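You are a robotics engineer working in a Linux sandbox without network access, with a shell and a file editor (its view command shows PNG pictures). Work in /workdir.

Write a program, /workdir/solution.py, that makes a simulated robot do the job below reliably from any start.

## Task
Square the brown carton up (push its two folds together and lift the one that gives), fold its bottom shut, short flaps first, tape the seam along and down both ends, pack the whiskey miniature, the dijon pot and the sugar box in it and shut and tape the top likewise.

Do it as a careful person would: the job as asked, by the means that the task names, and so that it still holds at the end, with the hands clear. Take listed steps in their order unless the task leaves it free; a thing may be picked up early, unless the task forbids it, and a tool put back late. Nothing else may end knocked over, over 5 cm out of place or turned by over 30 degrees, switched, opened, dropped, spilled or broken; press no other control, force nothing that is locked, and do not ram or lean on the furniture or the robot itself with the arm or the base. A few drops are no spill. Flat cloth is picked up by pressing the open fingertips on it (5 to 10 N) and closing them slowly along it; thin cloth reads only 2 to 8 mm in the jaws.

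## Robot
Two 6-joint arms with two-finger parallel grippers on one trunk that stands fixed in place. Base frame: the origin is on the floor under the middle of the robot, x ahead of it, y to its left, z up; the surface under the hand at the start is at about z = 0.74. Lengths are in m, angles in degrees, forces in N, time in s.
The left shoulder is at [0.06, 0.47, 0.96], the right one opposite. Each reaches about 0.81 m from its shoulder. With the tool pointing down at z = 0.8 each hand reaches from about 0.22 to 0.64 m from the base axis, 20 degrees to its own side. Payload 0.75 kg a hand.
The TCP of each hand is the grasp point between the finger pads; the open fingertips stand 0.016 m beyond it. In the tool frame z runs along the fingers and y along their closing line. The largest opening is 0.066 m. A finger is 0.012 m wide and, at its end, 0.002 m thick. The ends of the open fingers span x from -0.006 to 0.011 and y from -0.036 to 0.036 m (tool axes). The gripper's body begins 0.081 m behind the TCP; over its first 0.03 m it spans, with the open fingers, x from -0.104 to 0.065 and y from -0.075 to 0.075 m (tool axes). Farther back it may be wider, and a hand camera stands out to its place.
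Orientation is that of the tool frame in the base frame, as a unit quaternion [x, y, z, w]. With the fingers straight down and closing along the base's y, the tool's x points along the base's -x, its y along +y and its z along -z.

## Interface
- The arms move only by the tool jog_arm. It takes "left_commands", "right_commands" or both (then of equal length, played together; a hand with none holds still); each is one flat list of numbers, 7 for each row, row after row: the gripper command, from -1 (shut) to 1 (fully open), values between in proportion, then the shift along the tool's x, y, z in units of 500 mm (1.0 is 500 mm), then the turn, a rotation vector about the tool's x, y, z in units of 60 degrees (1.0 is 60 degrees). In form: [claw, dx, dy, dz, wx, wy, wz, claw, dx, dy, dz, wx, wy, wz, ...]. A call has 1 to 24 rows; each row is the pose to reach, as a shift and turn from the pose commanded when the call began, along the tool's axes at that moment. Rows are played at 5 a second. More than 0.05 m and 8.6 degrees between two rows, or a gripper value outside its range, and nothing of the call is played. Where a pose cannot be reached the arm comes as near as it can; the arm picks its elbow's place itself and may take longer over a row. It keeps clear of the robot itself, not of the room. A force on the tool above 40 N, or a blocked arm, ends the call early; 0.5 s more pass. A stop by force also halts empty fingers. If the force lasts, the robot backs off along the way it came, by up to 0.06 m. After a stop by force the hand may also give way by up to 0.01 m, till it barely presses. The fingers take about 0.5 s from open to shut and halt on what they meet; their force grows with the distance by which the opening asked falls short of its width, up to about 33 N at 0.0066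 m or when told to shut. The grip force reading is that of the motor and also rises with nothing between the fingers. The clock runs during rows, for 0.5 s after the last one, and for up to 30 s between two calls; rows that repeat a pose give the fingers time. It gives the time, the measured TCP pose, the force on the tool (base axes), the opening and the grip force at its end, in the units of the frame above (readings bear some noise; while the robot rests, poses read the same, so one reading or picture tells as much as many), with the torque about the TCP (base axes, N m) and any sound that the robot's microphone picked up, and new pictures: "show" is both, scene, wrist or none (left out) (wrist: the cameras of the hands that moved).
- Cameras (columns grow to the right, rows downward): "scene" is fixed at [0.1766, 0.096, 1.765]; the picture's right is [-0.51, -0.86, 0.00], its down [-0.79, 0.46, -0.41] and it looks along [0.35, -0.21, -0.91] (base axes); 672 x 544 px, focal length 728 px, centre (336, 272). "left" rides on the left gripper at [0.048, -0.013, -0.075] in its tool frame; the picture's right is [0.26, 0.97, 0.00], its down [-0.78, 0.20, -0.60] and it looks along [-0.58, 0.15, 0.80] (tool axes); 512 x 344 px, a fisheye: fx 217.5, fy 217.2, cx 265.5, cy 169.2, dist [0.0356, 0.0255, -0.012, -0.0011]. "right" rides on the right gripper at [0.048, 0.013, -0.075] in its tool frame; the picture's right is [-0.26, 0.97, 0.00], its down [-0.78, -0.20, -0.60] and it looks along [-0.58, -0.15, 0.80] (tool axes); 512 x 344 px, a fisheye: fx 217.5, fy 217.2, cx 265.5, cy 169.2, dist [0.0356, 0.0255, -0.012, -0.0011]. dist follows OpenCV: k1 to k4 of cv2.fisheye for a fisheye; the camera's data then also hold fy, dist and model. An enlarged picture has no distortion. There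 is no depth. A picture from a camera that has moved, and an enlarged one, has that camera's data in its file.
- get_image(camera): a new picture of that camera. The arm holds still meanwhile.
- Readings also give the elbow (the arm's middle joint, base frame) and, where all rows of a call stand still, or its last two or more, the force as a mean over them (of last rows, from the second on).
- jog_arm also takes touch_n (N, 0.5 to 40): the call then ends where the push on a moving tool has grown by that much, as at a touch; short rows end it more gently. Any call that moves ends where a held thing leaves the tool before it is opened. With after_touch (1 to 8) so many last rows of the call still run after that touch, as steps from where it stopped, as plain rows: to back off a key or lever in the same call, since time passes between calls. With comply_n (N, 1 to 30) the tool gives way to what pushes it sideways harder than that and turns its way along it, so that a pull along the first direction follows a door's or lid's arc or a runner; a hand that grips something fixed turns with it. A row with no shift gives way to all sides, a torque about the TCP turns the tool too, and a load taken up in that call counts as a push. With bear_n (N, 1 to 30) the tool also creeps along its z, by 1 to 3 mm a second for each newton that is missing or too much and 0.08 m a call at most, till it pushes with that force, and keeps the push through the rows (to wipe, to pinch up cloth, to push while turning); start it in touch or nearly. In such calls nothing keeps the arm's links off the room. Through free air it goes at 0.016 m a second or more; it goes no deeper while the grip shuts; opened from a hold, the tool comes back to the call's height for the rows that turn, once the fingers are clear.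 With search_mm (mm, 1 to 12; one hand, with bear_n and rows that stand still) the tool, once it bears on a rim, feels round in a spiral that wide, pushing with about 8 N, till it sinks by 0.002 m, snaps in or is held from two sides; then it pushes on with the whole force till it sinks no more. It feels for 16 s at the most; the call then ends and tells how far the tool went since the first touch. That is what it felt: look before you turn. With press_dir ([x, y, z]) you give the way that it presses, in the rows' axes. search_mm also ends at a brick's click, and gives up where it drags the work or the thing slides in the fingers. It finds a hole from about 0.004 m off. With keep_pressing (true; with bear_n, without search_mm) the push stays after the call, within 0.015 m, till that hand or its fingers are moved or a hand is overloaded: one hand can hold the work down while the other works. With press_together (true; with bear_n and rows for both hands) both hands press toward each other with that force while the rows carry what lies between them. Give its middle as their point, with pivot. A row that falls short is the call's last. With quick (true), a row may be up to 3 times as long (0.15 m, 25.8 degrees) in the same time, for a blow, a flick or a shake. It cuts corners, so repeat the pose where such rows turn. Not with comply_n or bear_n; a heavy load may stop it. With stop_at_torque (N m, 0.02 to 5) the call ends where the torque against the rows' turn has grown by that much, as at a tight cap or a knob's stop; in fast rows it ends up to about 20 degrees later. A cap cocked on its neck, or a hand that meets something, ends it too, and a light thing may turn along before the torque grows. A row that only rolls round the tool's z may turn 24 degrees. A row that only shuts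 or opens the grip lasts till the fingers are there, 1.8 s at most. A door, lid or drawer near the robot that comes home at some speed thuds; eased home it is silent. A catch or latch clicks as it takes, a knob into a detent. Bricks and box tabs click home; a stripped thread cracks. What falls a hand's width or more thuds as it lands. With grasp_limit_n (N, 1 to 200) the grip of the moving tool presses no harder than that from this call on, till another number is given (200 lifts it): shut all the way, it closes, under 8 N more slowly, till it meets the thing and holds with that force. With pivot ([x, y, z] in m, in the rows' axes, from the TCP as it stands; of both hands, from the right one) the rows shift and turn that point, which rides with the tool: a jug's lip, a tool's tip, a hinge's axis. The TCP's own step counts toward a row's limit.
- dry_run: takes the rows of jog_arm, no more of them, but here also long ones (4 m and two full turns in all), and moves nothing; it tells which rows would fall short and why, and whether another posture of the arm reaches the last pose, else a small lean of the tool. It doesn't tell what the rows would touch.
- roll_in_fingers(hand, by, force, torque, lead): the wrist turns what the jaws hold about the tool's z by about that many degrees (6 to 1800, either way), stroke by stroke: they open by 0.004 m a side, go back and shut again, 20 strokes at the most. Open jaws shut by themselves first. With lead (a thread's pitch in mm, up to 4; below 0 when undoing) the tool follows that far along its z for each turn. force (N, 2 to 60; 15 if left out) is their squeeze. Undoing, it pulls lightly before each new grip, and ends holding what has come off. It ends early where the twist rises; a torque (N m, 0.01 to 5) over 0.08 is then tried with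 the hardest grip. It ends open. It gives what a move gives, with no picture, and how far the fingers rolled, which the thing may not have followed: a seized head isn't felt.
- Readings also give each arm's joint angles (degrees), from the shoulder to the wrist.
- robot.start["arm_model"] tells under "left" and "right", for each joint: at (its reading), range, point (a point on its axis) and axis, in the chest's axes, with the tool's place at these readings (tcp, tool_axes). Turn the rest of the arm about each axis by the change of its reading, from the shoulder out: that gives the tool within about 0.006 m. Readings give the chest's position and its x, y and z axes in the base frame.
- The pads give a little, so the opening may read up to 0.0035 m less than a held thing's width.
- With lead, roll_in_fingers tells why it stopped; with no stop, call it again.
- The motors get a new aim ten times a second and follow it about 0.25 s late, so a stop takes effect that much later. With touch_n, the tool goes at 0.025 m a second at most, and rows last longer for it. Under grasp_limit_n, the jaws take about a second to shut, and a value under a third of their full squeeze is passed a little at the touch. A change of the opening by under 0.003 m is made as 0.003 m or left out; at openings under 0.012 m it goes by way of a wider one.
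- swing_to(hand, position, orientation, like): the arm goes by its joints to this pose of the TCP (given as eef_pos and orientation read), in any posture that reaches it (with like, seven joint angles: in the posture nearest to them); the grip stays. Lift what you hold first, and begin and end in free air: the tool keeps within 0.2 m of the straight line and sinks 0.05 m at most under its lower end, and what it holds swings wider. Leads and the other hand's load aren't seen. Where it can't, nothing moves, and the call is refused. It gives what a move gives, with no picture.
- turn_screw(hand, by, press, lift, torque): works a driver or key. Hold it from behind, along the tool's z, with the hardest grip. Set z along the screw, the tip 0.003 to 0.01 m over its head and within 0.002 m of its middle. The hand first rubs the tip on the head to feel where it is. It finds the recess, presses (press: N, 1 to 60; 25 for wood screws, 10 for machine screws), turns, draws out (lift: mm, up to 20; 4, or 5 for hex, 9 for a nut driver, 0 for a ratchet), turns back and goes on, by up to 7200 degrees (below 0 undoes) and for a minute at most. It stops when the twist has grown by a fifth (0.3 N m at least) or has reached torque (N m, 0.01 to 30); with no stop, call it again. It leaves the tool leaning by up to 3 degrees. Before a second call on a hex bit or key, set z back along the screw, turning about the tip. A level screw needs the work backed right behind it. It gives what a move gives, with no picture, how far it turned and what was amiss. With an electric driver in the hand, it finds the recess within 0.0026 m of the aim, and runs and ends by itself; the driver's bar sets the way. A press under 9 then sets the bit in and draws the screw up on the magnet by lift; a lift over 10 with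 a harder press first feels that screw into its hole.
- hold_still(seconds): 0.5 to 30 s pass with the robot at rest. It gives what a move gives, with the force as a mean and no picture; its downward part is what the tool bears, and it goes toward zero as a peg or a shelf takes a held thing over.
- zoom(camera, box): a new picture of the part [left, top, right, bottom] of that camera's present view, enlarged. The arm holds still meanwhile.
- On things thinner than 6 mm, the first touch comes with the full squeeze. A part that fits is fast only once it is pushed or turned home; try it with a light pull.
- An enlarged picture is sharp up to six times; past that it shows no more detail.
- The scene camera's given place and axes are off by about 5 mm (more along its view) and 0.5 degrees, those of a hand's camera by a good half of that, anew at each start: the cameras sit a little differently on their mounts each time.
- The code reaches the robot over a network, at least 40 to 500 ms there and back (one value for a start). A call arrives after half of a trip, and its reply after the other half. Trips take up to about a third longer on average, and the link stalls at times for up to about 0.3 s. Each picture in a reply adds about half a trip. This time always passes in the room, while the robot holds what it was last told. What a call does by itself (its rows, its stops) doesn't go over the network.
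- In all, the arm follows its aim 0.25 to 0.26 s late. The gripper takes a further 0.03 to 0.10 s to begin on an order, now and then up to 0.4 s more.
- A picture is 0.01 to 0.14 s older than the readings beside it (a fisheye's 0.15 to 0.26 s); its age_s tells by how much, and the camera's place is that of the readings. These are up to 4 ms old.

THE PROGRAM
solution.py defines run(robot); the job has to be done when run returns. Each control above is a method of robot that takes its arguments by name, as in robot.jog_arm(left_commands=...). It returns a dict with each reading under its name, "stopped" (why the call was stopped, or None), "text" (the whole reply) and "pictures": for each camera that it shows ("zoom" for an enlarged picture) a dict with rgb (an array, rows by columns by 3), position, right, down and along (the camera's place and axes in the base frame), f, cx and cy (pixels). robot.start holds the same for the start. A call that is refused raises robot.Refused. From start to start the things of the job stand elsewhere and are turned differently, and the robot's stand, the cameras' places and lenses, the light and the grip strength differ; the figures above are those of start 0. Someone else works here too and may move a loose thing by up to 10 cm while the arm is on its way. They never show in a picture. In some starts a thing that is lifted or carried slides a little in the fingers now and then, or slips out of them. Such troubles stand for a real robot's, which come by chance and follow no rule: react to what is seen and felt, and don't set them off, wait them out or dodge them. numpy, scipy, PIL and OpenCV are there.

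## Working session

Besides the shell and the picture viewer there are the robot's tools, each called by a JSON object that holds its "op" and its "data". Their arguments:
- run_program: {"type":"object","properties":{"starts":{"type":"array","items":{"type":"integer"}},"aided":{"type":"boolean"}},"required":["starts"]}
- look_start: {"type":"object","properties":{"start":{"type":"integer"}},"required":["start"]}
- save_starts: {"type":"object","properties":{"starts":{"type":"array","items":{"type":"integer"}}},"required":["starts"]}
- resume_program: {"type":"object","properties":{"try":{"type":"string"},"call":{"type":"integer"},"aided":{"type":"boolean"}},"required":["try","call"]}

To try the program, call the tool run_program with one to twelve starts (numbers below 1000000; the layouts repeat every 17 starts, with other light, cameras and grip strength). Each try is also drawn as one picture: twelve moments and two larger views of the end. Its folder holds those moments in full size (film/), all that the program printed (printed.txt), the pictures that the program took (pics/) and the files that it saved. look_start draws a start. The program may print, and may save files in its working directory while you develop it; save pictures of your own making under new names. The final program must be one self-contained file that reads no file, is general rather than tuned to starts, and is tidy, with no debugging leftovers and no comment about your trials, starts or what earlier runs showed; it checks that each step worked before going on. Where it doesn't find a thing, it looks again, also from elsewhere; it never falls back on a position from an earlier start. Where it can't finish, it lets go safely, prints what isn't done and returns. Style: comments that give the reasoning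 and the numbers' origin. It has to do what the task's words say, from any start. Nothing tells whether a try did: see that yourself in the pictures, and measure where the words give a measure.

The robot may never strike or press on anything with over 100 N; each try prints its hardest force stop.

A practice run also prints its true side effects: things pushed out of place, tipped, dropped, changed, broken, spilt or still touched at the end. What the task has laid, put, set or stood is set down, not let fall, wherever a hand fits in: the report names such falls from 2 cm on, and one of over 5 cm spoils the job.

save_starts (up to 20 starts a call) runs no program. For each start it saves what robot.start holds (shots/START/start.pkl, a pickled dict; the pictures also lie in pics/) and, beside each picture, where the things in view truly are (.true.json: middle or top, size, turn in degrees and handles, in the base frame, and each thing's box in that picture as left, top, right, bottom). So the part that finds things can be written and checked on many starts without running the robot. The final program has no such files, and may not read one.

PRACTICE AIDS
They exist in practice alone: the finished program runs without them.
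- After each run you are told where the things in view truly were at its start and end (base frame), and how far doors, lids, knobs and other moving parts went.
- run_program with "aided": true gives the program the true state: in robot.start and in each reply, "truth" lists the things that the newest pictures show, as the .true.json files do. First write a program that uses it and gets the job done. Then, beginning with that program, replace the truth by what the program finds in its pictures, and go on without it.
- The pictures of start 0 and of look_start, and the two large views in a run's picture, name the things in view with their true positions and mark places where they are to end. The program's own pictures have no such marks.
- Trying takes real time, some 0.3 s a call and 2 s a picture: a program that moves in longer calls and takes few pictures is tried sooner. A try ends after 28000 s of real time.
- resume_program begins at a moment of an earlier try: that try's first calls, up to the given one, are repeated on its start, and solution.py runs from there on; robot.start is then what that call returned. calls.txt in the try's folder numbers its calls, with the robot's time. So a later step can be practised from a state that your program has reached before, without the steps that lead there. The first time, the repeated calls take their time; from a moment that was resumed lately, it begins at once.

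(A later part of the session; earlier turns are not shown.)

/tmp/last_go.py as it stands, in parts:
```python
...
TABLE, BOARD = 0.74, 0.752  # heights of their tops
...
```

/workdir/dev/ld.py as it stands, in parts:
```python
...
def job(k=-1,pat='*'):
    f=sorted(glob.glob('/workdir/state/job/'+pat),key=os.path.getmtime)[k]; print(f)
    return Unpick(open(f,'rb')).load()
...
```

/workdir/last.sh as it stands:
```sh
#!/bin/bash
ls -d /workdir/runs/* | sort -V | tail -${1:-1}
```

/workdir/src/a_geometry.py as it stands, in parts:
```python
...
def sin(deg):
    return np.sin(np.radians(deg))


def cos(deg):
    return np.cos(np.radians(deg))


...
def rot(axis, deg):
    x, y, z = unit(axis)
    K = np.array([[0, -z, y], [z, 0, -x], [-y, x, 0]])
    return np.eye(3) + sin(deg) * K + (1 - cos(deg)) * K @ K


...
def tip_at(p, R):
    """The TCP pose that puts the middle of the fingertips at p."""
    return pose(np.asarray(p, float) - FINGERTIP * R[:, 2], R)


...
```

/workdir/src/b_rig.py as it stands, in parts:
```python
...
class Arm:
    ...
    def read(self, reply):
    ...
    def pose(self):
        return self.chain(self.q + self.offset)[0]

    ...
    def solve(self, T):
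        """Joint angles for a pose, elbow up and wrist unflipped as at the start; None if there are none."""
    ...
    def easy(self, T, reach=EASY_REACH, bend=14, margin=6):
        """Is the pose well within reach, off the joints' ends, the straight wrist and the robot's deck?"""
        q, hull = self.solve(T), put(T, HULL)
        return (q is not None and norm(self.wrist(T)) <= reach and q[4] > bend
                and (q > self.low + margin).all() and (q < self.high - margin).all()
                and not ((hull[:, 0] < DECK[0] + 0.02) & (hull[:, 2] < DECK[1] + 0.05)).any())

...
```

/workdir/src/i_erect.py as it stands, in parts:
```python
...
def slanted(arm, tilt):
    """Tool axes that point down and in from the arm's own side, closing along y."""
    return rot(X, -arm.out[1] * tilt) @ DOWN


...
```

```bash
cd /workdir && cat src/g_bench.py && cat src/b_rig.py
```

```text
# ---------------------------------------------------------------------------
# The bench: what lies where, and looking after it
# ---------------------------------------------------------------------------

class Bench:
    """The robot with its picture of the board and the carton."""

    # Out of the scene camera's way. The left hand stays in front of its shoulder: a wall is beyond.
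    REST = {'left': pose([0.28, 0.45, 1.1], DOWN), 'right': pose([0.25, -0.72, 1.1], rot(Z, -30) @ DOWN)}

    def __init__(self, robot):
        self.rig = Rig(robot)
        self.left, self.right = self.arms = self.rig.arms
        self.sight = Sight(self.rig)
        self.board = None
        self.flat = True
        self.skew = 0.0
        self.upper, self.lower = dict.fromkeys(SIDE_OF, 0.0), 0.0  # the flaps' angles
        self.turning = None  # during a turn: the pose, skew and flaps that it should end with

    @property
    def carton(self):
        """The carton's pose; the small tilt that it has, or seems to have, is left out."""
        T = self.sight.carton
        return pose(T[:3, 3], rot(Z, heading(T[:3, 0])) @ (np.eye(3) if T[2, 2] > 0.7 else rot(X, 90)))

    @property
    def top(self):
        """The pose of the middle of the upper seam."""
        return shift(self.carton, (HINGE_LONG + CARD / 2) * Z)

    def plates(self, shape=None):
        if self.flat:
            return flat_panels()
        skew, *upper = [self.skew, *self.upper.values()] if shape is None else shape
        return panels(skew, upper, [self.lower] * 4)

    def place(self, y, z):
        """The place to work at: in easy reach, on the board, and with room for the gun before the leaflet."""
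        bx, by = self.board[:2, 3]
        return np.array([np.clip(0.41, bx - 0.075, bx + 0.02), min(y, by + BOARD_HALF[1] - 0.095), z])

    def station(self, height):
        """The carton's pose for taping, worked out from the arms' geometry.

        Far out it is turned right, so that the right arm is not stretched at the far end;
        close in it is turned left, so that its forearm does not run out of roll at the near end.
        """
        x = self.place(0, 0)[0]
        y, turn = (np.interp(x, [0.367, 0.427], ends) for ends in ([-0.045, -0.07], [5, -4]))
        return pose(self.place(y, BOARD + height), rot(Z, turn))

    def is_at(self, T):
        distance, angle = apart(self.carton, T)
        return distance < 0.018 and angle < 5

    def rest(self, *arms):
        self.rig.travel({arm: self.REST[arm.name] for arm in arms or self.arms})

    def overviews(self):
        """Pictures of the whole bench: the scene camera's, then the hands' from on high."""
        self.rest()
        yield self.sight.picture('scene')
        for arm, y in ((self.right, -0.25), (self.left, -0.1), (self.right, -0.1)):
            self.rig.travel({arm: arm.viewing(np.array([0.42, y, BOARD]), 0.42 * Z + 0.08 * arm.out)})
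            yield self.sight.picture(arm.name)
            self.rest(arm)

    def find_flat(self):
        """Find the board and the flat carton on it afresh."""
        for pic in self.overviews():
            board, on_rim = find_rectangle(pic, BOARD, BOARD_HALF, 'grey', 'brown', range(-6, 7, 2))
            flat, on_edge = find_rectangle(pic, BOARD + 0.008, (HINGE_LONG + FLAP, FOLD), 'brown', 'grey',
                                           range(-45, 46, 3))
            self.sight.expect(shift(flat, -0.008 * Z), [0.015, 0.015, 0.0007], [0.2, 0.2, 2.5])
            if on_rim > 0.25 and on_edge > 0.35 and self.sight.learn(pic, self.plates):
                self.board = board
                return
        raise Trouble('the flat carton is not to be seen on the board')

    def calibrate(self):
        """Each hand looks at the flat carton in four postures; that tells the errors of its readings."""
        for _ in range(3):
            self.find_flat()
            before, pics = self.sight.carton, []
            for arm in self.arms:
                for side, back, up, spin in ((0.1, 0.05, 0.3, 0), (0.16, -0.03, 0.28, 60),
                                             (0.06, 0.12, 0.27, -45), (0.22, 0.1, 0.3, 20)):
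                    view = arm.viewing(before[:3, 3], side * arm.out - back * X + up * Z, -spin * arm.out[1])
                    self.rig.travel({arm: view}, {arm: OPEN}, height=0.9)
                    pics.append(self.sight.picture(arm.name))
                self.rest(arm)
            # A carton that was moved meanwhile would be taken for an error of the arm.
            self.find_flat()
            if apart(before, self.sight.carton)[0] > 0.012:
                continue
            for pic in pics[::2]:
                self.sight.learn_mount(pic)
            taken = [pic['camera'] for pic in pics if self.sight.learn(pic, self.plates)]
            if min(taken.count(arm.name) for arm in self.arms) >= 2:
                return self.find_flat()
        raise Trouble("the hands' cameras do not agree on where the carton is")

    @staticmethod
    def lying(skew):
        """The pose of the carton that lies on a long wall, in the frame that it had when flat."""
        return pose([0, 0.07 - SHORT * sin(skew), CARD / 2 + SHORT * cos(skew)], rot(Z, -90) @ rot(X, 90))

    def find_lying(self, F):
        """See how far the carton has come open from lying flat at F: square, part of the way, or not at all."""
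        self.rest()
        pic = self.sight.picture('scene')
        self.flat = False
        found = {skew: self.sight.search(pic, self.plates([skew, 0, 0, 0, 0]), F @ self.lying(skew))
                 for skew in range(3, 90, 7)}
        self.skew = max(found, key=lambda skew: found[skew][0])
        self.flat = self.skew > 80
        self.expect(found[self.skew][1])

    def expect(self, T, by=0.008, turn=3.0):
        """The carton has been put at about T."""
        self.sight.expect(T, [by, by, 0.0007 if self.flat else 0.002], [0.2, 0.2, turn] if self.flat else [1, 1, turn])

    def assume(self, T, skew, upper, lower):
        self.skew, self.upper, self.lower = skew, upper, lower
        self.expect(T)

    def look_again(self):
        """After trouble the carton may have been pushed aside, and a turn may or may not have come off."""
        if self.flat:
            return
        if self.turning:
            pic, found = self.sight.picture('scene'), []
            for T, *shape in ((self.carton, self.skew, self.upper, self.lower), self.turning):
                self.assume(T, *shape)
                found.append((*self.sight.search(pic, self.plates(), T), *shape))
            self.assume(*max(found, key=lambda f: f[0])[1:])
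        self.inspect()

    def glance(self, cameras, swing=8):
        """Take in pictures from where the cameras are; returns those that show the carton as expected."""
        shape, spread = ([], []) if self.flat else ([self.skew, *self.upper.values()], [3] + [swing] * 4)
        pics = [self.sight.picture(camera) for camera in cameras]
        return [pic for pic in pics if self.sight.learn(pic, self.plates, shape, spread)]

    def inspect(self, *arms):
        """Look at the carton from both sides, and measure its place, its skew and its flaps."""
        arms = arms or self.arms
        for attempt in range(3):
            middle = self.carton[:3, 3] + 0.03 * Z
            self.rig.travel({arm: arm.viewing(middle, 0.16 * arm.out + (0.06 * attempt - 0.05) * X + 0.25 * Z)
                             for arm in arms}, dict.fromkeys(arms, OPEN))
            self.expect(self.sight.carton, 0.008 * (1 + attempt))
            pics = self.glance([arm.name for arm in arms] + ['scene'], swing=12)
            if sum(pic['camera'] != 'scene' for pic in pics) >= (len(arms) if attempt == 0 else 1):
                return self.measure(pics)
            pic = self.sight.picture(arms[0].name)
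            if attempt == 0:
                self.rest(*arms)
                pic = self.sight.picture('scene')
            self.expect(self.sight.search(pic, self.plates(), self.carton)[1])
        raise Trouble('the carton is not to be seen as it should be')

    def measure(self, pics):
        """Try each flap through its whole swing, and the skew, against the pictures."""
        views = [(pic, Edges(pic, colours(pic)['brown'])) for pic in map(self.sight.corrected, pics)]
        if not self.flat:
            shape = [self.skew, *self.upper.values()]
            for i, values in enumerate([self.skew + np.arange(-12, 13)] + [np.arange(-120, 131, 3)] * 4):
                if i in (1, 2) and min(shape[3:]) > 35:
                    continue  # the short flaps are under the long ones
                # Where the pictures tell little, what was expected decides.
                shape[i] = max(values, key=lambda v: self.sight.agreement(
                    views, self.sight.carton, self.plates(shape[:i] + [v] + shape[i + 1:])) - 0.05 * abs(v - shape[i]))
            self.skew, self.upper = shape[0], dict(zip(SIDE_OF, shape[1:]))
        return [pic for pic, _ in views]


# ---------------------------------------------------------------------------
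# The arms
# ---------------------------------------------------------------------------

OPEN = 0.066   # widest opening of the jaws
SHUT = 0.0
CAMERA = np.array([0.048, 0, -0.075])  # in the tool frame
CLEAR = 0.95   # a hand that stays above this height passes over the carton's flaps
DECK = (0.175, 0.833)  # x and z of the front edge of the deck that the arms stand on
# Corners of the hand in the tool frame: fingertips, rail, camera and the bracket opposite it.
HULL = np.array([[0, 0.036, 0.016], [0, -0.036, 0.016], [0, 0.075, -0.081], [0, -0.075, -0.081],
                 [0.065, 0, -0.07], [-0.104, 0.02, -0.081], [-0.104, -0.02, -0.081]])


class Arm:
    """One arm: its kinematics, how it trails its command, and what is known of its errors.

    All poses that go in and out are true ones: the offsets of the joints'
    readings, which Sight estimates, are taken care of here.
    """

    JOINTS = [0, 1, 3, 4, 5, 6]  # the third of the seven readings is a dummy
    UPPER, FORE, HAND, KINK = 0.3058, 0.300, 0.200, 11.23  # links and the upper arm's bend, from arm_model
    EASY_REACH = 0.58  # shoulder to wrist; farther out the elbow is nearly straight and hard to steer

    def __init__(self, name, start):
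        self.name = name
        self.out = Y if name == 'left' else -Y  # toward its own side
        model = start['arm_model'][name]
        self.shoulder = np.add(start['chest position'], model['point'][1])
        self.low, self.high = np.array(model['range'])[self.JOINTS].T
        self.offset = np.zeros(6)      # true joint angles minus their readings
        self.drag = np.zeros(6)        # -1 to 1: the way each joint last moved against its friction
        self.holding = None
        self.read(start)
        self.jaws = min(self.opening, OPEN)
        self.sync()

    def read(self, reply):
        position, orientation, angles, self.force, self.torque = (
            np.array(reply[f'{self.name}_{key}'])
            for key in ('eef_pos', 'orientation', 'joint angles', 'force', 'torque'))
        self.opening = reply[f'{self.name}_opening']
        self.reading = pose(position, Rotation.from_quat(orientation).as_matrix())
        # The pose is read more finely than the angles, so take them from it where they agree.
        coarse, fine = angles[self.JOINTS], self.solve(self.reading)
        self.q = fine if fine is not None and np.abs(fine - coarse).max() < 3 else coarse

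    @property
    def pose(self):
        return self.chain(self.q + self.offset)[0]

    def sync(self):
        """Take the present place as the goal, and infer the command that holds the arm there."""
        self.goal_q = self.q + self.offset
        self.goal = self.pose
        self.command = self.command_for(self.goal_q, self.drag)

    def chain(self, q):
        """The tool's pose, the joints' axes and a point on each axis."""
        s = -self.out[1]
        base = rot(Z, s * q[0])
        elbow = self.shoulder + self.UPPER * (base @ rot(Y, q[1] + self.KINK))[:, 2]
        fore = base @ rot(Y, q[1] + q[2])
        wrist = elbow + self.FORE * fore[:, 2]
        rolled = fore @ rot(Z, s * q[3])
        R = rolled @ rot(Y, q[4]) @ rot(Z, s * q[5])
        axes = np.array([s * Z, base[:, 1], base[:, 1], s * fore[:, 2], rolled[:, 1], s * R[:, 2]])
        points = np.array([self.shoulder, self.shoulder, elbow, wrist, wrist, wrist])
        return pose(wrist + self.HAND * R[:, 2], R), axes, points

    def wrist(self, T):
        return T[:3, 3] - self.HAND * T[:3, 2] - self.shoulder

    def solve(self, T):
        """Joint angles for a pose, elbow up and wrist unflipped as at the start; None if there are none."""
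        w = self.wrist(T)
        d, s = norm(w), -self.out[1]
        if not 0.1 < d < self.UPPER + self.FORE - 0.001:
            return None
        slope = np.degrees(np.arctan2(np.hypot(w[0], w[1]), w[2]))
        a, b = (np.degrees(np.arccos((one**2 + d * d - other**2) / (2 * one * d)))
                for one, other in ((self.UPPER, self.FORE), (self.FORE, self.UPPER)))
        M = (rot(Z, heading(w)) @ rot(Y, slope + b)).T @ T[:3, :3]
        q = np.array([s * heading(w), slope - a - self.KINK, a + b + self.KINK, s * heading(M[:, 2]),
                      np.degrees(np.arccos(np.clip(M[2, 2], -1, 1))), s * heading([-M[2, 0], M[2, 1]])])
        return q if (q > self.low).all() and (q < self.high).all() else None

    def easy(self, T, reach=EASY_REACH, bend=14, margin=6):
        """Is the pose well within reach, off the joints' ends, the straight wrist and the robot's deck?"""
        q, hull = self.solve(T), put(T, HULL)
        return (q is not None and norm(self.wrist(T)) <= reach and q[4] > bend
                and (q > self.low + margin).all() and (q < self.high - margin).all()
                and not ((hull[:, 0] < DECK[0] + 0.02) & (hull[:, 2] < DECK[1] + 0.05)).any())

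    def lean(self, T, axis, least=0):
        """The pose tilted about its fingertips, wrist toward the shoulder, as far as the reach needs."""
        tip = put(T, [0, 0, FINGERTIP])
        sign = -np.sign(np.cross(axis, -T[:3, 2]) @ self.wrist(T))
        for angle in range(least, 50):
            leaning = about(T, tip, axis, sign * angle)
            if norm(self.wrist(leaning)) <= self.EASY_REACH:
                break
        return leaning

    def above(self, T, height):
        """The pose raised till the whole hand clears a height, and drawn in if that is out of reach."""
        T = shift(T, Z * max(0.0, height - put(T, HULL)[:, 2].min()))
        w = self.wrist(T)
        room = np.sqrt(max((self.EASY_REACH + 0.01)**2 - w[2]**2, 0.01))
        return shift(T, -level(w) * max(0.0, np.hypot(w[0], w[1]) - room))

    def viewing(self, target, offset, spin=0, aside=15):
        """A pose to look at a target from that far off it, or from nearer the shoulder if need be.

        The camera looks 36 degrees inward, at the fingertips; the free half of
        its picture is centred 15 degrees off the fingers' direction.
        """
        eye = np.add(target, offset)
        for _ in range(40):
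            R = aim(target - eye, rot(Z, spin) @ Y) @ rot(Y, aside)
            T = pose(eye - R @ CAMERA, R)
            if self.easy(T):
                return T
            eye = eye + 0.01 * level(self.shoulder - eye) * np.sign(norm(self.wrist(T)) - 0.4)
        raise Trouble(f'the {self.name} hand cannot look at {np.round(target, 2)}')

    def command_for(self, q, drag):
        """The pose to command so that the arm comes to rest at the true angles q.

        Each joint stops short by its friction and sags under the links' weight;
        the figures are fitted to readings against commands over the workspace.
        """
        T, axes, points = self.chain(q)

        def torque(weight, point, carried_by):
            return (axes * np.cross(point - points, -weight * Z)).sum(1) * (np.arange(6) < carried_by)

        own = torque(8.8, points[2], 2) + torque(6.9, points[3], 3) + torque(7.8, points[3] + 0.09 * T[:3, 2], 5)
        sag = np.array([0, 0.18, -0.12, 0.03, 0, 0]) + np.array([0, 0.142, 0.125, 0.45, 0.45, 0]) * own
        friction = np.array([0.19, 0.58, 0.3, 0.24, 0.24, 0.18]) + np.array([0, 0.068, 0.035, 0, 0, 0]) * np.abs(own)
        return self.chain(np.clip(q - self.offset - sag + friction * drag, self.low + 1, self.high - 1))[0]

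    def row(self, goal, jaws, before):
        """One row of a move, after the row before."""
        q = self.solve(goal)
        if q is None or np.abs(q - before.goal_q).max() > 90:
            raise Trouble(f'the {self.name} hand cannot reach {goal[:3, 3].round(2)}')
        drag = np.clip(before.drag + (q - before.goal_q) / 0.12, -1, 1)
        return Row(goal, q, drag, self.command_for(q, drag), jaws)


Row = namedtuple('Row', 'goal goal_q drag command jaws')


class Rig:
    """Both arms, moved along paths of true poses."""

    def __init__(self, robot):
        self.robot = robot
        self.left, self.right = self.arms = Arm('left', robot.start), Arm('right', robot.start)

    def call(self, control, **arguments):
        reply = getattr(self.robot, control)(**arguments)
        if 'left_eef_pos' in reply:
            for arm in self.arms:
                arm.read(reply)
        return reply

    def rows(self, paths, jaws, step, turn, rest):
        """The paths cut into rows that jog_arm takes; the hands pass their waypoints together."""
        paths = {arm: list(np.reshape(path, (-1, 4, 4))) for arm, path in paths.items()}
        for arm in jaws:
            paths.setdefault(arm, [arm.goal])
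        count = max(map(len, paths.values()))
        widths, rows = {}, {}
        for arm, path in paths.items():
            paths[arm] = [arm.goal] + path + path[-1:] * (count - len(path))
            width = np.broadcast_to(jaws.get(arm, arm.jaws), count)
            widths[arm] = [arm.jaws if np.ndim(jaws.get(arm)) else width[0], *width]
            rows[arm] = [Row(arm.goal, arm.goal_q, arm.drag, arm.command, widths[arm][0])]
        for i in range(count):
            gaps = np.array([apart(path[i], path[i + 1]) for path in paths.values()])
            parts = max(1, int(np.ceil((gaps / [step, turn]).max())))
            for t in np.arange(1, parts + 1) / parts:
                new = {arm: arm.row(blend(path[i], path[i + 1], t), np.interp(t, [0, 1], widths[arm][i:i + 2]),
                                    rows[arm][-1]) for arm, path in paths.items()}
                # Reversing a joint's friction can make the command jump past a row's limit.
                jumps = np.array([apart(rows[arm][-1].command, new[arm].command) for arm in new])
                pieces = max(1, int(np.ceil((jumps / [0.048, 8.3]).max())))
                for arm, row in new.items():
                    last = rows[arm][-1].command
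                    rows[arm] += [row._replace(command=blend(last, row.command, (k + 1) / pieces))
                                  for k in range(pieces)]
        return {arm: made[1:] + made[-1:] * rest for arm, made in rows.items()}

    def go(self, paths, jaws=None, step=0.028, turn=5.5, rest=0, touch=None):
        """Move each arm through its poses; jaws gives an opening, or one for each pose.

        With touch (N) the move ends where the hand meets something, and True is
        returned. Any other stop raises Trouble.
        """
        rows = self.rows(paths, jaws or {}, step, turn, rest)
        total, done = len(next(iter(rows.values()))), 0
        size = int(np.ceil(total / np.ceil(total / 24)))
        while done < total:
            arguments = {'touch_n': touch} if touch else {}
            for arm in rows:
                moves = [(row.jaws, inv(arm.command) @ row.command) for row in rows[arm][done:done + size]]
                arguments[arm.name + '_commands'] = [
                    float(v) for width, D in moves
                    for v in (np.clip(2 * width / OPEN - 1, -1, 1), *D[:3, 3] / 0.5, *rotvec(D[:3, :3]) / 60)]
            reply = self.call('jog_arm', **arguments)
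            why = reply['stopped'] or ''
            at = re.search(r'row (\d+)', why)
            done = min(total, done + (int(at.group(1)) if at else size))
            for arm in rows:
                arm.goal, arm.goal_q, arm.drag, arm.command, arm.jaws = rows[arm][done - 1]
            short = re.search(r'\w+ hand out of reach.*', reply['text'])
            # A small shortfall is worked off by the next moves.
            lacks = np.array(re.findall(r'short by ([\d.]+) m and ([\d.]+) deg', reply['text']), float)
            if len(lacks) and (lacks < [0.008, 7]).all():
                short = None
            if why or short:
                touched = 'as was asked' in why
                for arm in rows:
                    # After a touch the command keeps its lead on the arm; after other stops it has none.
                    arm.drag = arm.drag * touched
                    arm.sync()
                if touched:
                    return True
                if short or 'left the tool' not in why:
                    raise Trouble(why or short.group(0))
                # A flap that springs off a finger is reported like a lost hold.
                for arm in rows:
                    if arm.holding and arm.opening < 0.012:
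                        raise Slipped(f'the {arm.holding} slipped out of the fingers')
                ahead = {arm: made[min(done, total - 1):] for arm, made in rows.items()}
                return self.go({arm: [row.goal for row in made] for arm, made in ahead.items()},
                               {arm: [row.jaws for row in made] for arm, made in ahead.items()},
                               step, turn, 0, touch)
        return False

    def by(self, shifts, **options):
        return self.go({arm: shift(arm.goal, d) for arm, d in shifts.items()}, **options)

    def grip(self, jaws):
        """Set the openings and give the fingers time."""
        self.go({}, jaws, rest=3)

    def reach(self, paths, **options):
        """Move through free air and work off what the arms still lack at the end."""
        self.go(paths, **options)
        goals = {arm: arm.goal for arm in paths}
        for _ in range(3):
            off = {arm: T for arm, T in goals.items() if apart(arm.pose, T)[0] > 0.0015}
            if not off:
                return
            for arm in off:
                arm.sync()
            self.go(off)

    def travel(self, targets, jaws=None, height=CLEAR):
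        """Up, across by the joints at a safe height, and down to the targets."""
        paths = {}
        for arm, T in targets.items():
            ends = [arm.solve(arm.above(P, height)) for P in (arm.goal, T)]
            if ends[0] is None or ends[1] is None:
                raise Trouble(f'the {arm.name} hand has no way to {T[:3, 3].round(2)}')
            paths[arm] = ends
        count = 1 + int(max(np.abs(b - a).max() for a, b in paths.values()) / 5)
        self.go({arm: arm.above(arm.goal, height) for arm in targets})
        self.go({arm: [arm.above(arm.chain(a + (b - a) * (k + 1) / count)[0], height) for k in range(count)]
                 for arm, (a, b) in paths.items()}, jaws, step=0.04, turn=7.5)
        self.reach(targets)

    def feel(self, arm, T, force, near):
        """Move toward T till the hand meets something; returns how far short of T it is then.

        The joints' friction reads as a force, most of all when a move begins. So the first 4 mm go
        unwatched, and a touch that is not near T counts only if a firmer try gets no farther.
        """
        self.go({arm: blend(arm.goal, T, 0.004 / max(apart(arm.goal, T)[0], 0.004))})
        short = np.inf
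        for firmer in (0, 8, 8, 8, 8, 8):
            if not self.go({arm: T}, step=0.004, touch=force + firmer):
                return 0.0
            before, short = short, apart(arm.pose, T)[0]
            if short < near or before - short < 0.003:
                break
        return short

    def bear(self, goals, most, jaws=None):
        """Push on toward the goals against what resists, aiming at most that far beyond them."""
        extra = {arm: np.zeros(3) for arm in goals}
        for _ in range(4):
            self.go({arm: shift(T, extra[arm]) for arm, T in goals.items()}, jaws, step=0.006, rest=1)
            lacking = {arm: T[:3, 3] - arm.pose[:3, 3] for arm, T in goals.items()}
            if max(map(norm, lacking.values())) < 0.003:
                return
            for arm, d in lacking.items():
                extra[arm] = (extra[arm] + d) * min(1.0, most / max(norm(extra[arm] + d), 1e-6))
```

```bash
cd /workdir && cat dev/shim.py && cat lg.sh && ls runs | tail -20 && sed -n 1,60p src/d_things.py
```

```text
# ===================== development shim (not part of the final file) =====================
import pickle, os, sys, time, traceback
from collections import Counter
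np.set_printoptions(precision=3, suppress=True, linewidth=170)
class Spy:
    def __init__(s, robot):
        s.r = robot; s.start = robot.start; s.Refused = robot.Refused; s.truth = {}; s.fresh = {}; s.n = 0; s.note(robot.start)
    def note(s, r):
        if 'time_s' in r: s.time = r['time_s']
        if r.get('truth'):
            s.fresh = {t['name'].replace('brown carton ', ''): t for t in r['truth']}; s.truth.update(s.fresh)
        s.last = r
    def __getattr__(s, name):
        f = getattr(s.r, name)
        def g(**kw):
            r = f(**kw); s.n += 1; s.note(r)
            if r.get('stopped') and 'as was asked' not in r['stopped'] and not ('left the tool' in r['stopped'] and not JOB.bench.left.holding and not JOB.bench.right.holding): print('[stop]', s.n, end=' '); log('  [stop]', s.n, r['stopped'][:120])
            for h in re.findall(r'heard: (.*)',r.get('text','')):
                if HEAR: log('  heard',s.n,h[:60])
            return r
        return g
    def angles(s):
        return ' '.join(sorted(k.replace(' flap', '').replace(' bottom', 'B').replace(' top', 'T').replace(' wall', 'W') + f'={t["now"]:.0f}' for k, t in s.fresh.items() if 'now' in t))

def box_true(T):
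    g=lambda k:np.array(T[k]['centre'])
    walls={'left':'left wall','right':'right wall','back':'back wall','front':'brown carton'}
    have={k:g(v) for k,v in walls.items() if v in T}
    if 'left' in have and 'right' in have: return (have['left']+have['right'])/2, unit(have['left']-have['right'])
    if 'back' in have and 'front' in have and 'back wall' in T:
        ez=-np.array(T['back wall']['axis']); return (have['back']+have['front'])/2, np.cross(unit(have['back']-have['front']),ez)
    return None,None
SPY=None; QUIET=False; HEAR=True
LOGF=None
def log(*a,end='\n'):
    global LOGF
    LOGF=LOGF or open('log.txt','w',buffering=1)
    print(*a,file=LOGF,end=end)
KEPT={}
def dbg(*a,**k):
    KEPT.update(k)
    if a: log(' ',*a,'#',SPY.n)
def note(tag=''):
    if not SPY.fresh: return log(' ',tag,'#',SPY.n)
    c,ex=box_true(SPY.fresh); B=JOB.bench.sight.carton
    e='' if c is None else f"true {c.round(3)} yaw {wrap(heading(ex),180):.1f} err {((B[:3,3]-c)*1e3).round(0)} {wrap(heading(B[:3,0])-heading(ex),180):.1f}"
    log(' ',tag,'#',SPY.n,e,SPY.angles())
def peek(tag='',cam='scene'):
    SPY.get_image(camera=cam); note(tag)
def hand(arm,tag=''):
    log(' ',tag,arm.name[0],'p',arm.pose[:3,3].round(3),'lag',((arm.pose-arm.goal)[:3,3]*1e3).round(0),'F',arm.force.round(0),'o',arm.opening)
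_learn=Sight.learn
def learn(self,pic,*a,**k):
    r=_learn(self,pic,*a,**k); QS.append(f"{pic['camera'][0]}{KEPT['quality']:.2f}{'' if r else '!'}"); return r
Sight.learn=learn; QS=[]
_inspect=Bench.inspect
def inspect_(self,*a,**k):
    QS.clear()
    try: return _inspect(self,*a,**k)
    finally: QUIET or note(f"inspect {' '.join(QS)} skew {self.skew:.0f} {[int(v) for v in self.upper.values()]}")
Bench.inspect=inspect_
class Pick(pickle.Pickler):
    def persistent_id(s,o):
        if isinstance(o,Spy): return ('spy','')
        if isinstance(o,type) and globals().get(o.__name__) is o and o.__module__ not in ('builtins','numpy'): return ('cls',o.__name__)
class Unpick(pickle.Unpickler):
    def persistent_load(s,p): return SPY if p[0]=='spy' else globals()[p[1]]
def drive(robot,until=99):
    global SPY,JOB
    SPY=Spy(robot); first=0; key=lambda r:f"/workdir/state/job/{r['time_s']:.1f}_{r['left_eef_pos'][0]:.4f}_{r['right_eef_pos'][1]:.4f}.pkl"
    os.makedirs('/workdir/state/job',exist_ok=True)
    if robot.start['time_s']>0:
        nums=lambda f:np.array([float(v) for v in os.path.basename(f)[:-4].split('_')])
        f=min(os.listdir('/workdir/state/job'),key=lambda f:(np.abs(nums(f)-nums(key(robot.start)))*[1,300,300]).sum())
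        JOB,first,SPY.n=Unpick(open('/workdir/state/job/'+f,'rb')).load()
        if not hasattr(JOB,'gun'): JOB.gun=Gun(JOB.bench)
        if not hasattr(JOB.bench,'turning'): JOB.bench.turning=None; JOB.goods.aside={k:tuple(T[:2,3]) for k,T in JOB.goods.at.items()}
    else: JOB=Job(SPY)
    for i,(name,step) in list(enumerate(JOB.steps()))[first:until]:
        t0=time.time()
        if not JOB.attempt(name,step): peek(); return False
        r=JOB.bench.rig.call('hold_still',seconds=0.5); Pick(open(key(r),'wb')).dump((JOB,i+1,SPY.n))
        print(f"D{i}#{SPY.n}",end=' '); log(f"D{i}#{SPY.n} t={r['time_s']:.0f}")
    return True
def gun_true():
    t=SPY.fresh.get('red tape gun')
    if t is None: return None
    c=np.array(t['centre']); d=c-np.array(t['handles'][0]); y=JOB.bench.right.pose[:3,1]
    if np.cross(d,y)@JOB.bench.right.pose[:3,2]>0: y=-y
    n=unit(np.cross(d,y)); ex=rot(n,-np.degrees(np.arctan2(0.017,0.094)))@unit(d); R=np.column_stack([ex,np.cross(n,ex),n])
    return pose(c+R@[0.1425,-0.0515,0],R)
def spy_gun(top,tag=''):
    SPY.get_image(camera='right'); G=gun_true(); a=JOB.bench.right
    if G is None: return print(tag)
    tag=re.sub(r'np.\w+64|[()]','',str(tag))
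    if isinstance(tag,str): tag=re.sub(r'(\.\d{3})\d+',r'\1',tag)
    c,_=box_true(SPY.fresh); g=inv(top)@G; r=inv(top)@a.pose@inv(JOB.gun.hand); psi=lambda g:round(np.degrees(np.arctan2(g[0,0],-g[2,0])))
    log('  ',tag,'true',(g[:3,3]*1e3).round().astype(int),psi(g),'read',(r[:3,3]*1e3).round().astype(int),psi(r),'F',a.force.round().astype(int),'' if c is None else ((c-top[:3,3]+0.052*Z)*1e3).round().astype(int))

def st(tag,F):
    b=JOB.bench; SPY.get_image(camera='left'); T=dict(SPY.fresh); SPY.get_image(camera='right'); T.update(SPY.fresh)
    tp=lambda a:(put(inv(F)@a.pose,FINGERTIP*Z)*1e3).round().astype(int); w=lambda k:(put(inv(F),T[k]['centre'])*1e3).round().astype(int) if k in T else None
    print(' ',str(tag).replace('np.float64',''),'F',round(b.left.force[1]),round(b.right.force[1]),[T[k]['now'] for k in ('left wall',) if k in T],end=';')
def keep_gun(g,pic):
    SPY.get_image(camera='scene'); G=gun_true()
    if G is None: SPY.get_image(camera='right'); G=gun_true()
    os.makedirs('/workdir/state/gun',exist_ok=True); pickle.dump((pic,g.arm.pose,g.hand,G),open(f'/workdir/state/gun/{SPY.time:.1f}.pkl','wb')); return ''
def gun_err(tag):
    SPY.get_image(camera='scene'); G=gun_true(); a=JOB.bench.right
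    if G is None: SPY.get_image(camera='right'); G=gun_true()
    if G is None: return log(' ',tag,'no gun')
    f=lambda H:f"{((H[:3,3]-Gun.GRIP[:3,3])*1e3).round().astype(int)} {rotvec(H[:3,:3]@Gun.GRIP[:3,:3].T).round().astype(int)}"
    log(' ',tag,'#',SPY.n,'true',f(inv(G)@a.pose),'est',f(JOB.gun.hand),'roller err',(((a.pose@inv(JOB.gun.hand))[:3,3]-G[:3,3])*1e3).round().astype(int),'o',a.opening)
def after(cls,name,fn):
    old=getattr(cls,name)
    def new(s,*a,**k):
        r=old(s,*a,**k); fn(name+(f' {r:.3f}' if isinstance(r,(float,np.integer)) else '')); return r
    setattr(cls,name,new)
for n_ in ('settle',): after(Gun,n_,gun_err)
def load_state(robot,t):
    global SPY,JOB
    SPY=Spy(robot); f=min(os.listdir('/workdir/state/job'),key=lambda f:abs(float(f.split('_')[0])-t)); log(f)
    JOB,first,SPY.n=Unpick(open('/workdir/state/job/'+f,'rb')).load()
    for a in JOB.bench.arms: a.read(robot.start); a.jaws=SHUT if a.opening<0.03 else a.opening; a.sync()
    return JOB.bench
#!/bin/bash
# lg.sh [n last runs] : compact logs
for d in $(/workdir/last.sh ${1:-1}); do echo "== $(basename $d)"; sed -E 's/np.float64//g; s/ (back|front|left|right)[BTW]=-?[0-9]+//g' $d/log.txt | grep -vE "${SKIP:-confirm|^  t }" | cut -c1-${W:-170}; done
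119_start4
119_start6
120_start14
121_start5
122_start3
123_start101
123_start102
123_start103
123_start104
123_start105
123_start106
123_start107
123_start108
124_start104
125_start104
126_start104
127_start104
128_start108
129_start108
130_start104


# ---------------------------------------------------------------------------
# The carton. Its frame lies in the middle of the four walls, x along the long
# walls, z toward the end that is being worked on.
# ---------------------------------------------------------------------------

CARD = 0.0035                 # thickness
LONG, SHORT = 0.1018, 0.0718  # from the middle to the middle of the end and side walls
HINGE_LONG, HINGE_SHORT = 0.0505, 0.0465  # from the middle to the flaps' creases
FLAP = 0.071
FOLD = 0.17                   # from the middle of the flat carton to either fold
SIDE_OF = {'far': X, 'near': -X, 'left': Y, 'right': -Y}


def panels(skew, upper, lower):
    """Walls and flaps as (middle, hinge direction, direction away from it, half sizes, skipped edges).

    upper and lower hold the flaps' angles in the order of SIDE_OF: 0 is in line
    with the wall, 90 is shut.
    """
    across = np.array([sin(skew), cos(skew), 0])
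    out = []
    for i, side in enumerate(SIDE_OF.values()):
        if i < 2:
            middle, u, half, hinge = side * LONG, across, 0.07, HINGE_SHORT
        else:
            middle, u, half, hinge = side[1] * SHORT * across, X, 0.1, HINGE_LONG
        normal = np.cross(u, Z)
        normal *= np.sign(normal @ side)
        # A crease shows as an edge only once it is well bent.
        out.append((middle, u, Z, half, hinge, (abs(lower[i]) < 25, abs(upper[i]) < 25)))
        for end, angle in ((Z, upper[i]), (-Z, lower[i])):
            v = cos(angle) * end - sin(angle) * normal
            out.append((middle + hinge * end + v * FLAP / 2, u, v, half - 0.003, FLAP / 2, (True, False)))
    return out


def flat_panels():
    """The same for the flat carton: x along its creases, y toward the left fold, z up from the board."""
    out = []
    for y, z, half, hinge in ((0.10, 0.008, 0.07, HINGE_SHORT), (-0.07, 0.011, 0.1, HINGE_LONG),
                              (0.07, 0.002, 0.1, HINGE_LONG), (-0.10, 0.004, 0.07, HINGE_SHORT)):
        # The short walls slope from the lower layer to the upper one.
        middle, u = np.array([0, y, z]), rot(X, -2 * (half < 0.1)) @ Y
        out.append((middle, u, X, half, hinge, (True, True)))
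        out += [(middle + end * (hinge + FLAP / 2), u, end, half - 0.003, FLAP / 2, (True, False)) for end in (X, -X)]
    return out


def _panel_samples():
    """Points on the rim of a unit panel: (u, v, face), the edge's direction and its outward normal."""
    rows = []
    for face in (-1, 1):
        for s in (-1, 1):
            rows += [(t, s, face, 1, 0, 0, s) for t in np.linspace(-0.92, 0.92, 14)]
            rows += [(s, t, face, 0, 1, s, 0) for t in np.linspace(-0.85, 0.85, 7)]
    return np.array(rows, float)
```

```bash
cd /workdir && for d in runs/123_start10* runs/119_start*; do echo "== $d"; grep -E "^ +(touch|lift 29|up |over|let go)" $d/log.txt | sed -E 's/np.float64//g; s/ (back|front|left|right)[BT]=-?[0-9]+//g' | grep -v "^ *over #" | cut -c1-150 | tail -6; done; ./last.sh 1; sed -E 's/np.float64//g; s/ (back|front|left|right)[BT]=-?[0-9]+//g' runs/130_start104/log.txt | head -40 | cut -c1-170
```

```text
== runs/123_start101
  touch [(1.0), (8.5)] 19 -7 # 232
  lift 29 -10.7 [-8. 22. 12.] [ -6. -19.   0.] # 237
  up [-5. 17.  8.] [-10. -17.   6.] # 238
  over [-5. 20. -6.] [ -9. -18.   7.] None # 240
  let go # 245 true [ 0.356 -0.089  0.825] yaw 83.5 err [ 18. -19. -73.] -87.8 backW=96 leftW=84 rightW=84
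== runs/123_start102
  touch [(1.0), (8.8)] 21 -10 # 220
  lift 29 -11.6 [-7. 20. 12.] [ -0. -13.  -1.] # 225
  up [-6. 18.  8.] [-10. -17.   5.] # 226
  over [-12.  26.  -1.] [ -5. -16.   6.] None # 228
  let go # 233 true [ 0.421 -0.1    0.825] yaw 87.2 err [ -2. -12. -73.] -88.4 backW=96 leftW=84 rightW=84
== runs/123_start103
  touch [(1.3), (7.8)] 20 -10 # 220
  lift 29 -12.6 [-8. 20. 13.] [ -0. -12.  -0.] # 225
  up [-7. 16.  8.] [ -9. -18.   6.] # 226
  over [-9. 21. -8.] [ -5. -20.   8.] None # 228
  let go # 233 true [ 0.396 -0.052  0.825] yaw -81.2 err [ 12. -16. -74.] -87.8 backW=95 leftW=85 rightW=85
== runs/123_start104
  touch [(0.7), (8.4)] 22 -11 # 241
  lift 29 -11.7 [-6. 24. 14.] [ -0. -19.  -0.] # 246
  up [-5. 19.  8.] [-12. -21.   8.] # 247
  over [ -2.  20. -10.] [ -6. -20.   6.] None # 249
  let go # 254 true [ 0.362 -0.066  0.836] yaw 89.7 err [  7.   7. -84.] -89.7 backW=86 leftW=94 rightW=94
== runs/123_start105
  touch [(1.4), (9.2)] 17 -8 # 232
  lift 29 -10.3 [-9. 20. 13.] [ -4. -17.   1.] # 237
  up [-6. 18.  8.] [-10. -18.   7.] # 238
  over [ -4.  20. -10.] [ -9. -19.  10.] None # 240
  let go # 245 true [ 0.405 -0.054  0.825] yaw 83.2 err [  3. -19. -73.] -87.9 backW=95 leftW=85 rightW=85
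== runs/123_start106
  touch [(0.8), (8.0)] 16 -8 # 228
  lift 29 -11.6 [-7. 18. 12.] [ -2. -13.  -0.] # 233
  up [-2. 16.  8.] [-10. -19.   6.] # 234
  over [-2. 16. -9.] [ -8. -18.   7.] None # 236
  let go # 241 true [ 0.4   -0.003  0.825] yaw 86.3 err [  6. -15. -73.] -87.9 backW=94 leftW=86 rightW=86
== runs/123_start107
  touch [(1.1), (8.8)] 17 -10 # 222
  lift 29 -12.6 [-8. 16. 10.] [ -2. -12.  -1.] # 227
  up [-8. 16. 10.] [-10. -19.   4.] # 228
  over [-1. 16. -9.] [ -9. -20.   5.] None # 230
  let go # 235 true [0.416 0.016 0.825] yaw 88.9 err [  2. -16. -73.] -89.2 backW=96 leftW=84 rightW=84
== runs/123_start108
  touch [(-0.3), (8.8)] 17 -6 # 227
  lift 29 -11.6 [-4. 15.  7.] [ -2. -12.  -3.] # 232
  up [-3. 11.  4.] [ -8. -13.   3.] # 233
  over [-4. 17. -6.] [ -5. -15.   3.] None # 235
  let go # 240 true [ 0.366 -0.094  0.825] yaw 86.9 err [  5. -13. -74.] -86.5 backW=95 leftW=85 rightW=85
== runs/119_start0
  touch [(0.9), (8.1)] 19 -9 # 237
  lift 29 -12.8 [-8. 19. 11.] [  0. -13.  -1.] # 242
  up [-7. 16.  9.] [ -9. -17.   6.] # 243
  over [-12.  25.  -1.] [ -7. -17.   7.] None # 245
  let go # 250 true [ 0.422 -0.099  0.825] yaw -89.4 err [  2.  -9. -73.] -88.6 backW=96 leftW=84 rightW=84
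== runs/119_start14
  touch [(1.4), (8.7)] 19 -8 # 232
  lift 29 -10.6 [-6. 22. 14.] [ -8. -22.   1.] # 237
  up [-3. 18.  9.] [-14. -21.  11.] # 238
  over [-4. 21. -5.] [ -7. -18.   8.] None # 240
  let go # 245 true [ 0.357 -0.108  0.825] yaw 79.6 err [  2. -17. -73.] -89.0 backW=96 leftW=84 rightW=84
== runs/119_start16
  touch [(1.1), (9.1)] 14 -6 # 226
  lift 29 -9.9 [-2. 17.  9.] [ -8. -17.  -1.] # 231
  up [-1. 12.  5.] [-12. -16.   5.] # 232
  over [-1. 16. -7.] [ -8. -15.   3.] None # 234
  let go # 239 true [ 0.354 -0.092  0.825] yaw 72.0 err [ 10. -19. -73.] -87.3 backW=96 leftW=84 rightW=84
== runs/119_start3
  touch [(1.0), (8.1)] 19 -8 # 230
  lift 29 -11.1 [-6. 20. 12.] [ -0. -13.   0.] # 235
  up [-6. 16.  8.] [-11. -19.   5.] # 236
  over [-2. 19. -9.] [ -6. -18.   8.] None # 238
  let go # 243 true [ 0.408 -0.051  0.825] yaw 89.2 err [  3. -18. -73.] -88.7 backW=94 leftW=86 rightW=86
== runs/119_start4
  touch [(1.0), (8.3)] 17 -9 # 241
  lift 29 -12.4 [-7. 19. 14.] [ -1. -13.  -1.] # 246
  up [-6. 17. 10.] [ -9. -21.   9.] # 247
  over [ -2.  18. -11.] [ -7. -18.   9.] None # 249
  let go # 254 true [0.4   0.009 0.825] yaw 89.7 err [ 10. -20. -73.] -88.1 backW=94 leftW=86 rightW=86
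== runs/119_start6
  touch [(0.9), (8.8)] 16 -6 # 229
  lift 29 -11.7 [-6. 18. 11.] [ -2. -12.  -2.] # 234
  up [-6. 14.  6.] [ -9. -16.   2.] # 235
  over [-3. 17. -4.] [ -6. -18.   1.] None # 237
  let go # 242 true [ 0.367 -0.095  0.825] yaw 87.2 err [  7. -10. -73.] -86.1 backW=96 leftW=84 rightW=84
/workdir/runs/130_start104
  press 1.0 [-2. -3. 18.] # 200
  drag [ -8. -10.   7.] [ 3. -4.  6.] # 201
  drag [ -7. -10.   8.] [ 4. -3.  6.] # 202
  drag [ 9.  9. -3.] [ 5. -2.  6.] # 203
  inspect l0.69 r0.69 s0.84 skew 0 [0, 0, 0, 0] # 220  backW=178 leftW=2
  zero -4.0 [-8.  6.  9.] # 233
  zero -2.5 [-16. -11.  22.] # 235
  set [(-2.0), (-0.4)] [(1.4), (9.1)] # 239
  touch [(0.9), (7.7)] 25 -12 # 240
  lift 9 -1.1 [-5. 22. 11.] [ -1. -18.  -6.] # 241
  lift 14 -2.0 [ 1. 16.  8.] [ -2. -18.  -4.] # 242
  lift 19 -4.7 [ 1. 16.  8.] [ -3. -18.  -3.] # 243
  lift 24 -7.9 [ 2. 15.  6.] [ -4. -16.  -2.] # 244
  lift 29 -11.8 [ 1. 15.  6.] [ -2. -16.   0.] # 245
  up 8.2 [-1. 12.  1.] [ -9. -17.   6.] # 246
  over # 248 true [ 0.374 -0.02   0.891] yaw 88.3 err [  -5.  -34. -139.] -87.6 backW=45 leftW=135
  over [-3. 20. -8.] [ -8. -20.   9.] None # 248
  [stop] 251 stopped in row 13 (right hand): the force on the tool passed its limit at 61 N (the readings are from after the stop); t
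  let go # 254 true [ 0.362 -0.05   0.823] yaw 88.0 err [  7.  -4. -71.] -87.3 backW=106 leftW=74 rightW=74
  None # 254
  inspect l0.76 r0.84 s0.87 skew 15 [0, 0, 0, -3] # 270 true [ 0.362 -0.05   0.823] yaw 88.0 err [ 3.  1. -1.] 0.1 backW=106 leftW=74 rightW=74
  up 11.0 [-6.  7.  5.] [-6. -4.  2.] # 279
  over # 281 true [ 0.362 -0.08   0.821] yaw 88.0 err [ 4. 30.  1.] 0.1 backW=110 leftW=70 rightW=70
  over [-2.  1. -6.] [-6. -5.  2.] None # 281
  let go # 287 true [ 0.362 -0.092  0.815] yaw 88.6 err [ 4. 43.  8.] -0.5 backW=122 leftW=58 rightW=58
  None # 287
  inspect l0.73 r0.84 s0.85 skew 31 [-3, 0, 3, -6] # 303 true [ 0.362 -0.092  0.815] yaw 88.6 err [4. 0. 0.] -0.1 backW=122 leftW=58 rightW=58
  up 11.0 [-7.  7.  5.] [-6. -5.  2.] # 313
  over # 315 true [ 0.362 -0.11   0.817] yaw 88.6 err [ 4. 18. -2.] -0.1 backW=118 leftW=62 rightW=62
  over [-3.  3. -4.] [-5. -4.  2.] None # 315
  let go # 321 true [ 0.362 -0.116  0.815] yaw 87.8 err [ 4. 24.  0.] 0.7 backW=122 leftW=58 rightW=58
  None # 321
  inspect l0.72 r0.83 s0.85 skew 31 [-3, 0, 3, -6] # 337 true [ 0.362 -0.116  0.815] yaw 87.8 err [4. 1. 0.] 0.0 backW=122 leftW=58 rightW=58
  up 11.0 [-7.  9.  5.] [-6. -4.  3.] # 348
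  over # 350 true [ 0.362 -0.13   0.818] yaw 87.7 err [ 4. 15. -3.] 0.0 backW=116 leftW=64 rightW=64
  over [-7.  9. -0.] [-5. -4.  1.] None # 350
  let go # 356 true [ 0.362 -0.136  0.815] yaw 87.5 err [ 3. 21.  0.] 0.3 backW=122 leftW=58 rightW=58
  None # 356
  inspect l0.72 r0.81 s0.86 skew 31 [-3, 0, 0, -6] # 369 true [ 0.362 -0.136  0.815] yaw 87.5 err [4. 0. 0.] -0.0 backW=122 leftW=58 rightW=58
  up 11.0 [-8.  9.  4.] [-7. -4.  1.] # 380
```

```bash
cd /workdir && cat dev/ld.py | head -30; sed -n 1,175p src/a_geometry.py | grep -E "^def |^[A-Z]" | head -60; grep -E "inspect.*skew 0 \[0, 0, 0, 0\]" runs/123_start10*/log.txt | head -3; ls state/job | wc -l
```

```text
import sys,glob,os,json
exec(open('/workdir/solution.py').read())
from PIL import Image
def job(k=-1,pat='*'):
    f=sorted(glob.glob('/workdir/state/job/'+pat),key=os.path.getmtime)[k]; print(f)
    return Unpick(open(f,'rb')).load()
def load(f):
    j=json.load(open(f[:-4]+'.json')); p={k:(np.array(v) if isinstance(v,list) else v) for k,v in j.items()}; p['rgb']=np.array(Image.open(f).convert('RGB')); return p
X, Y, Z = np.eye(3)
FINGERTIP = 0.016  # the fingertips stand this far beyond the TCP
def sin(deg):
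def cos(deg):
def norm(v):
def unit(v):
def level(v):
def heading(v):
def wrap(angle, period=360.0):
def rot(axis, deg):
def rotvec(R):
def from_rotvec(v):
def pose(p=(0, 0, 0), R=np.eye(3)):
def inv(T):
def put(T, points):
def shift(T, d):
def about(T, point, axis, deg):
def twist(x, point):
def blend(A, B, t):
def apart(A, B):
def aim(z, y):
def tip_at(p, R):
DOWN = aim(-Z, Y)
def project(pic, points):
def rays(pic, pixels):
def on_plane(pic, pixels, z):
def camera_pose(pic):
def moved(pic, T):
def in_view(pic, pixels, margin=2):
runs/123_start101/log.txt:  inspect l0.69 r0.76 s0.84 skew 0 [0, 0, 0, 0] # 212  backB=0 backT=0 backW=178 frontB=0 frontT=0 leftB=0 leftT=0 leftW=2
runs/123_start102/log.txt:  inspect l0.73 r0.69 s0.67 skew 0 [0, 0, 0, 0] # 205  backB=0 backT=0 backW=178 frontB=0 frontT=0 leftB=0 leftT=0 leftW=2
runs/123_start103/log.txt:  inspect l0.65 r0.70 s0.83 skew 0 [0, 0, 0, 0] # 197  backB=0 backT=0 backW=178 frontB=0 frontT=0 leftB=0 leftT=0 leftW=2
499
```

```bash
cd /workdir && cp -r src src_bak130 && cat > /tmp/r1.py <<'E'
exec(open('/workdir/dev/ld.py').read())
J=job()[0]; b=J.bench; a=b.right
def strad(F,th,lam,cap=90):
    t=min(cap,90+(lam-th)/2)
    K=np.array([0,-0.03-0.14*cos(th),0.0035+0.14*sin(th)])
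    return F@tip_at(K,slanted(a,t))
for cap in (90,62):
  print('cap',cap)
  for x in (0.33,0.37,0.41,0.45):
    for y in (-0.2,-0.11,0.0):
        s=''
        for yaw in (-25,-12,0,12,25):
            F=pose([x,y,BOARD],rot(Z,yaw))
            Ts=[strad(F,th,l,cap) for th,l in ((35,0),(60,0),(80,0),(88,44))]
            s+=' '+''.join('E' if a.easy(T) else ('o' if a.solve(T) is not None else 'X') for T in Ts)
        print(x,y,s)
F=pose([0.4,-0.11,BOARD]); print(a.solve(strad(F,35,0)),a.low,a.high)
E
python3 /tmp/r1.py
```

```text
/workdir/state/job/437.6_0.3651_-0.1657.pkl
cap 90
0.33 -0.2  oEEE EEEE EEEE EEEE EEEE
0.33 -0.11  oEEE EEEE EEEE EEEE EEEE
0.33 0.0  oEoE EEEE EEEE EEEE EEEE
0.37 -0.2  EEEE EEEE EEEE EEEE EEEE
0.37 -0.11  EEEE EEEE EEEE EEEE EEEE
0.37 0.0  EEoE EEEE EEEE EEEE EEEE
0.41 -0.2  EEEE EEEE EEEE EEEE EEEE
0.41 -0.11  EEEE EEEE EEEE EEEE EEEE
0.41 0.0  EEEE EEEE EEEE EEEE EEEE
0.45 -0.2  EEEE EEEE EEEE EEEE EEEE
0.45 -0.11  EEEE EEEE EEEE EEEE EEEE
0.45 0.0  EEEE EEEE EEEE EEEE EEEE
cap 62
0.33 -0.2  oEEE EEEE EEEE EEEE EEEE
0.33 -0.11  oEEE EEEE EEEE EEEE EEEE
0.33 0.0  oEoE EEEE EEEE EEEE EEEE
0.37 -0.2  EEEE EEEE EEEE EEEE EEEE
0.37 -0.11  EEEE EEEE EEEE EEEE EEEE
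0.37 0.0  EEoE EEEE EEEE EEEE EEEE
0.41 -0.2  EEEE EEEE EEEE EEEE EEEE
0.41 -0.11  EEEE EEEE EEEE EEEE EEEE
0.41 0.0  EEEE EEEE EEEE EEEE EEEE
0.45 -0.2  EEEE EEEE EEEE EEEE EEEE
0.45 -0.11  EEEE EEEE EEEE EEEE EEEE
0.45 0.0  EEEE EEEE EEEE EEEE EEEE
[  1.553  34.192 121.77   84.078  73.432 -64.86 ] [-175. -104.    2. -175. -105. -175.] [175.  70. 178. 175. 126. 175.]
```

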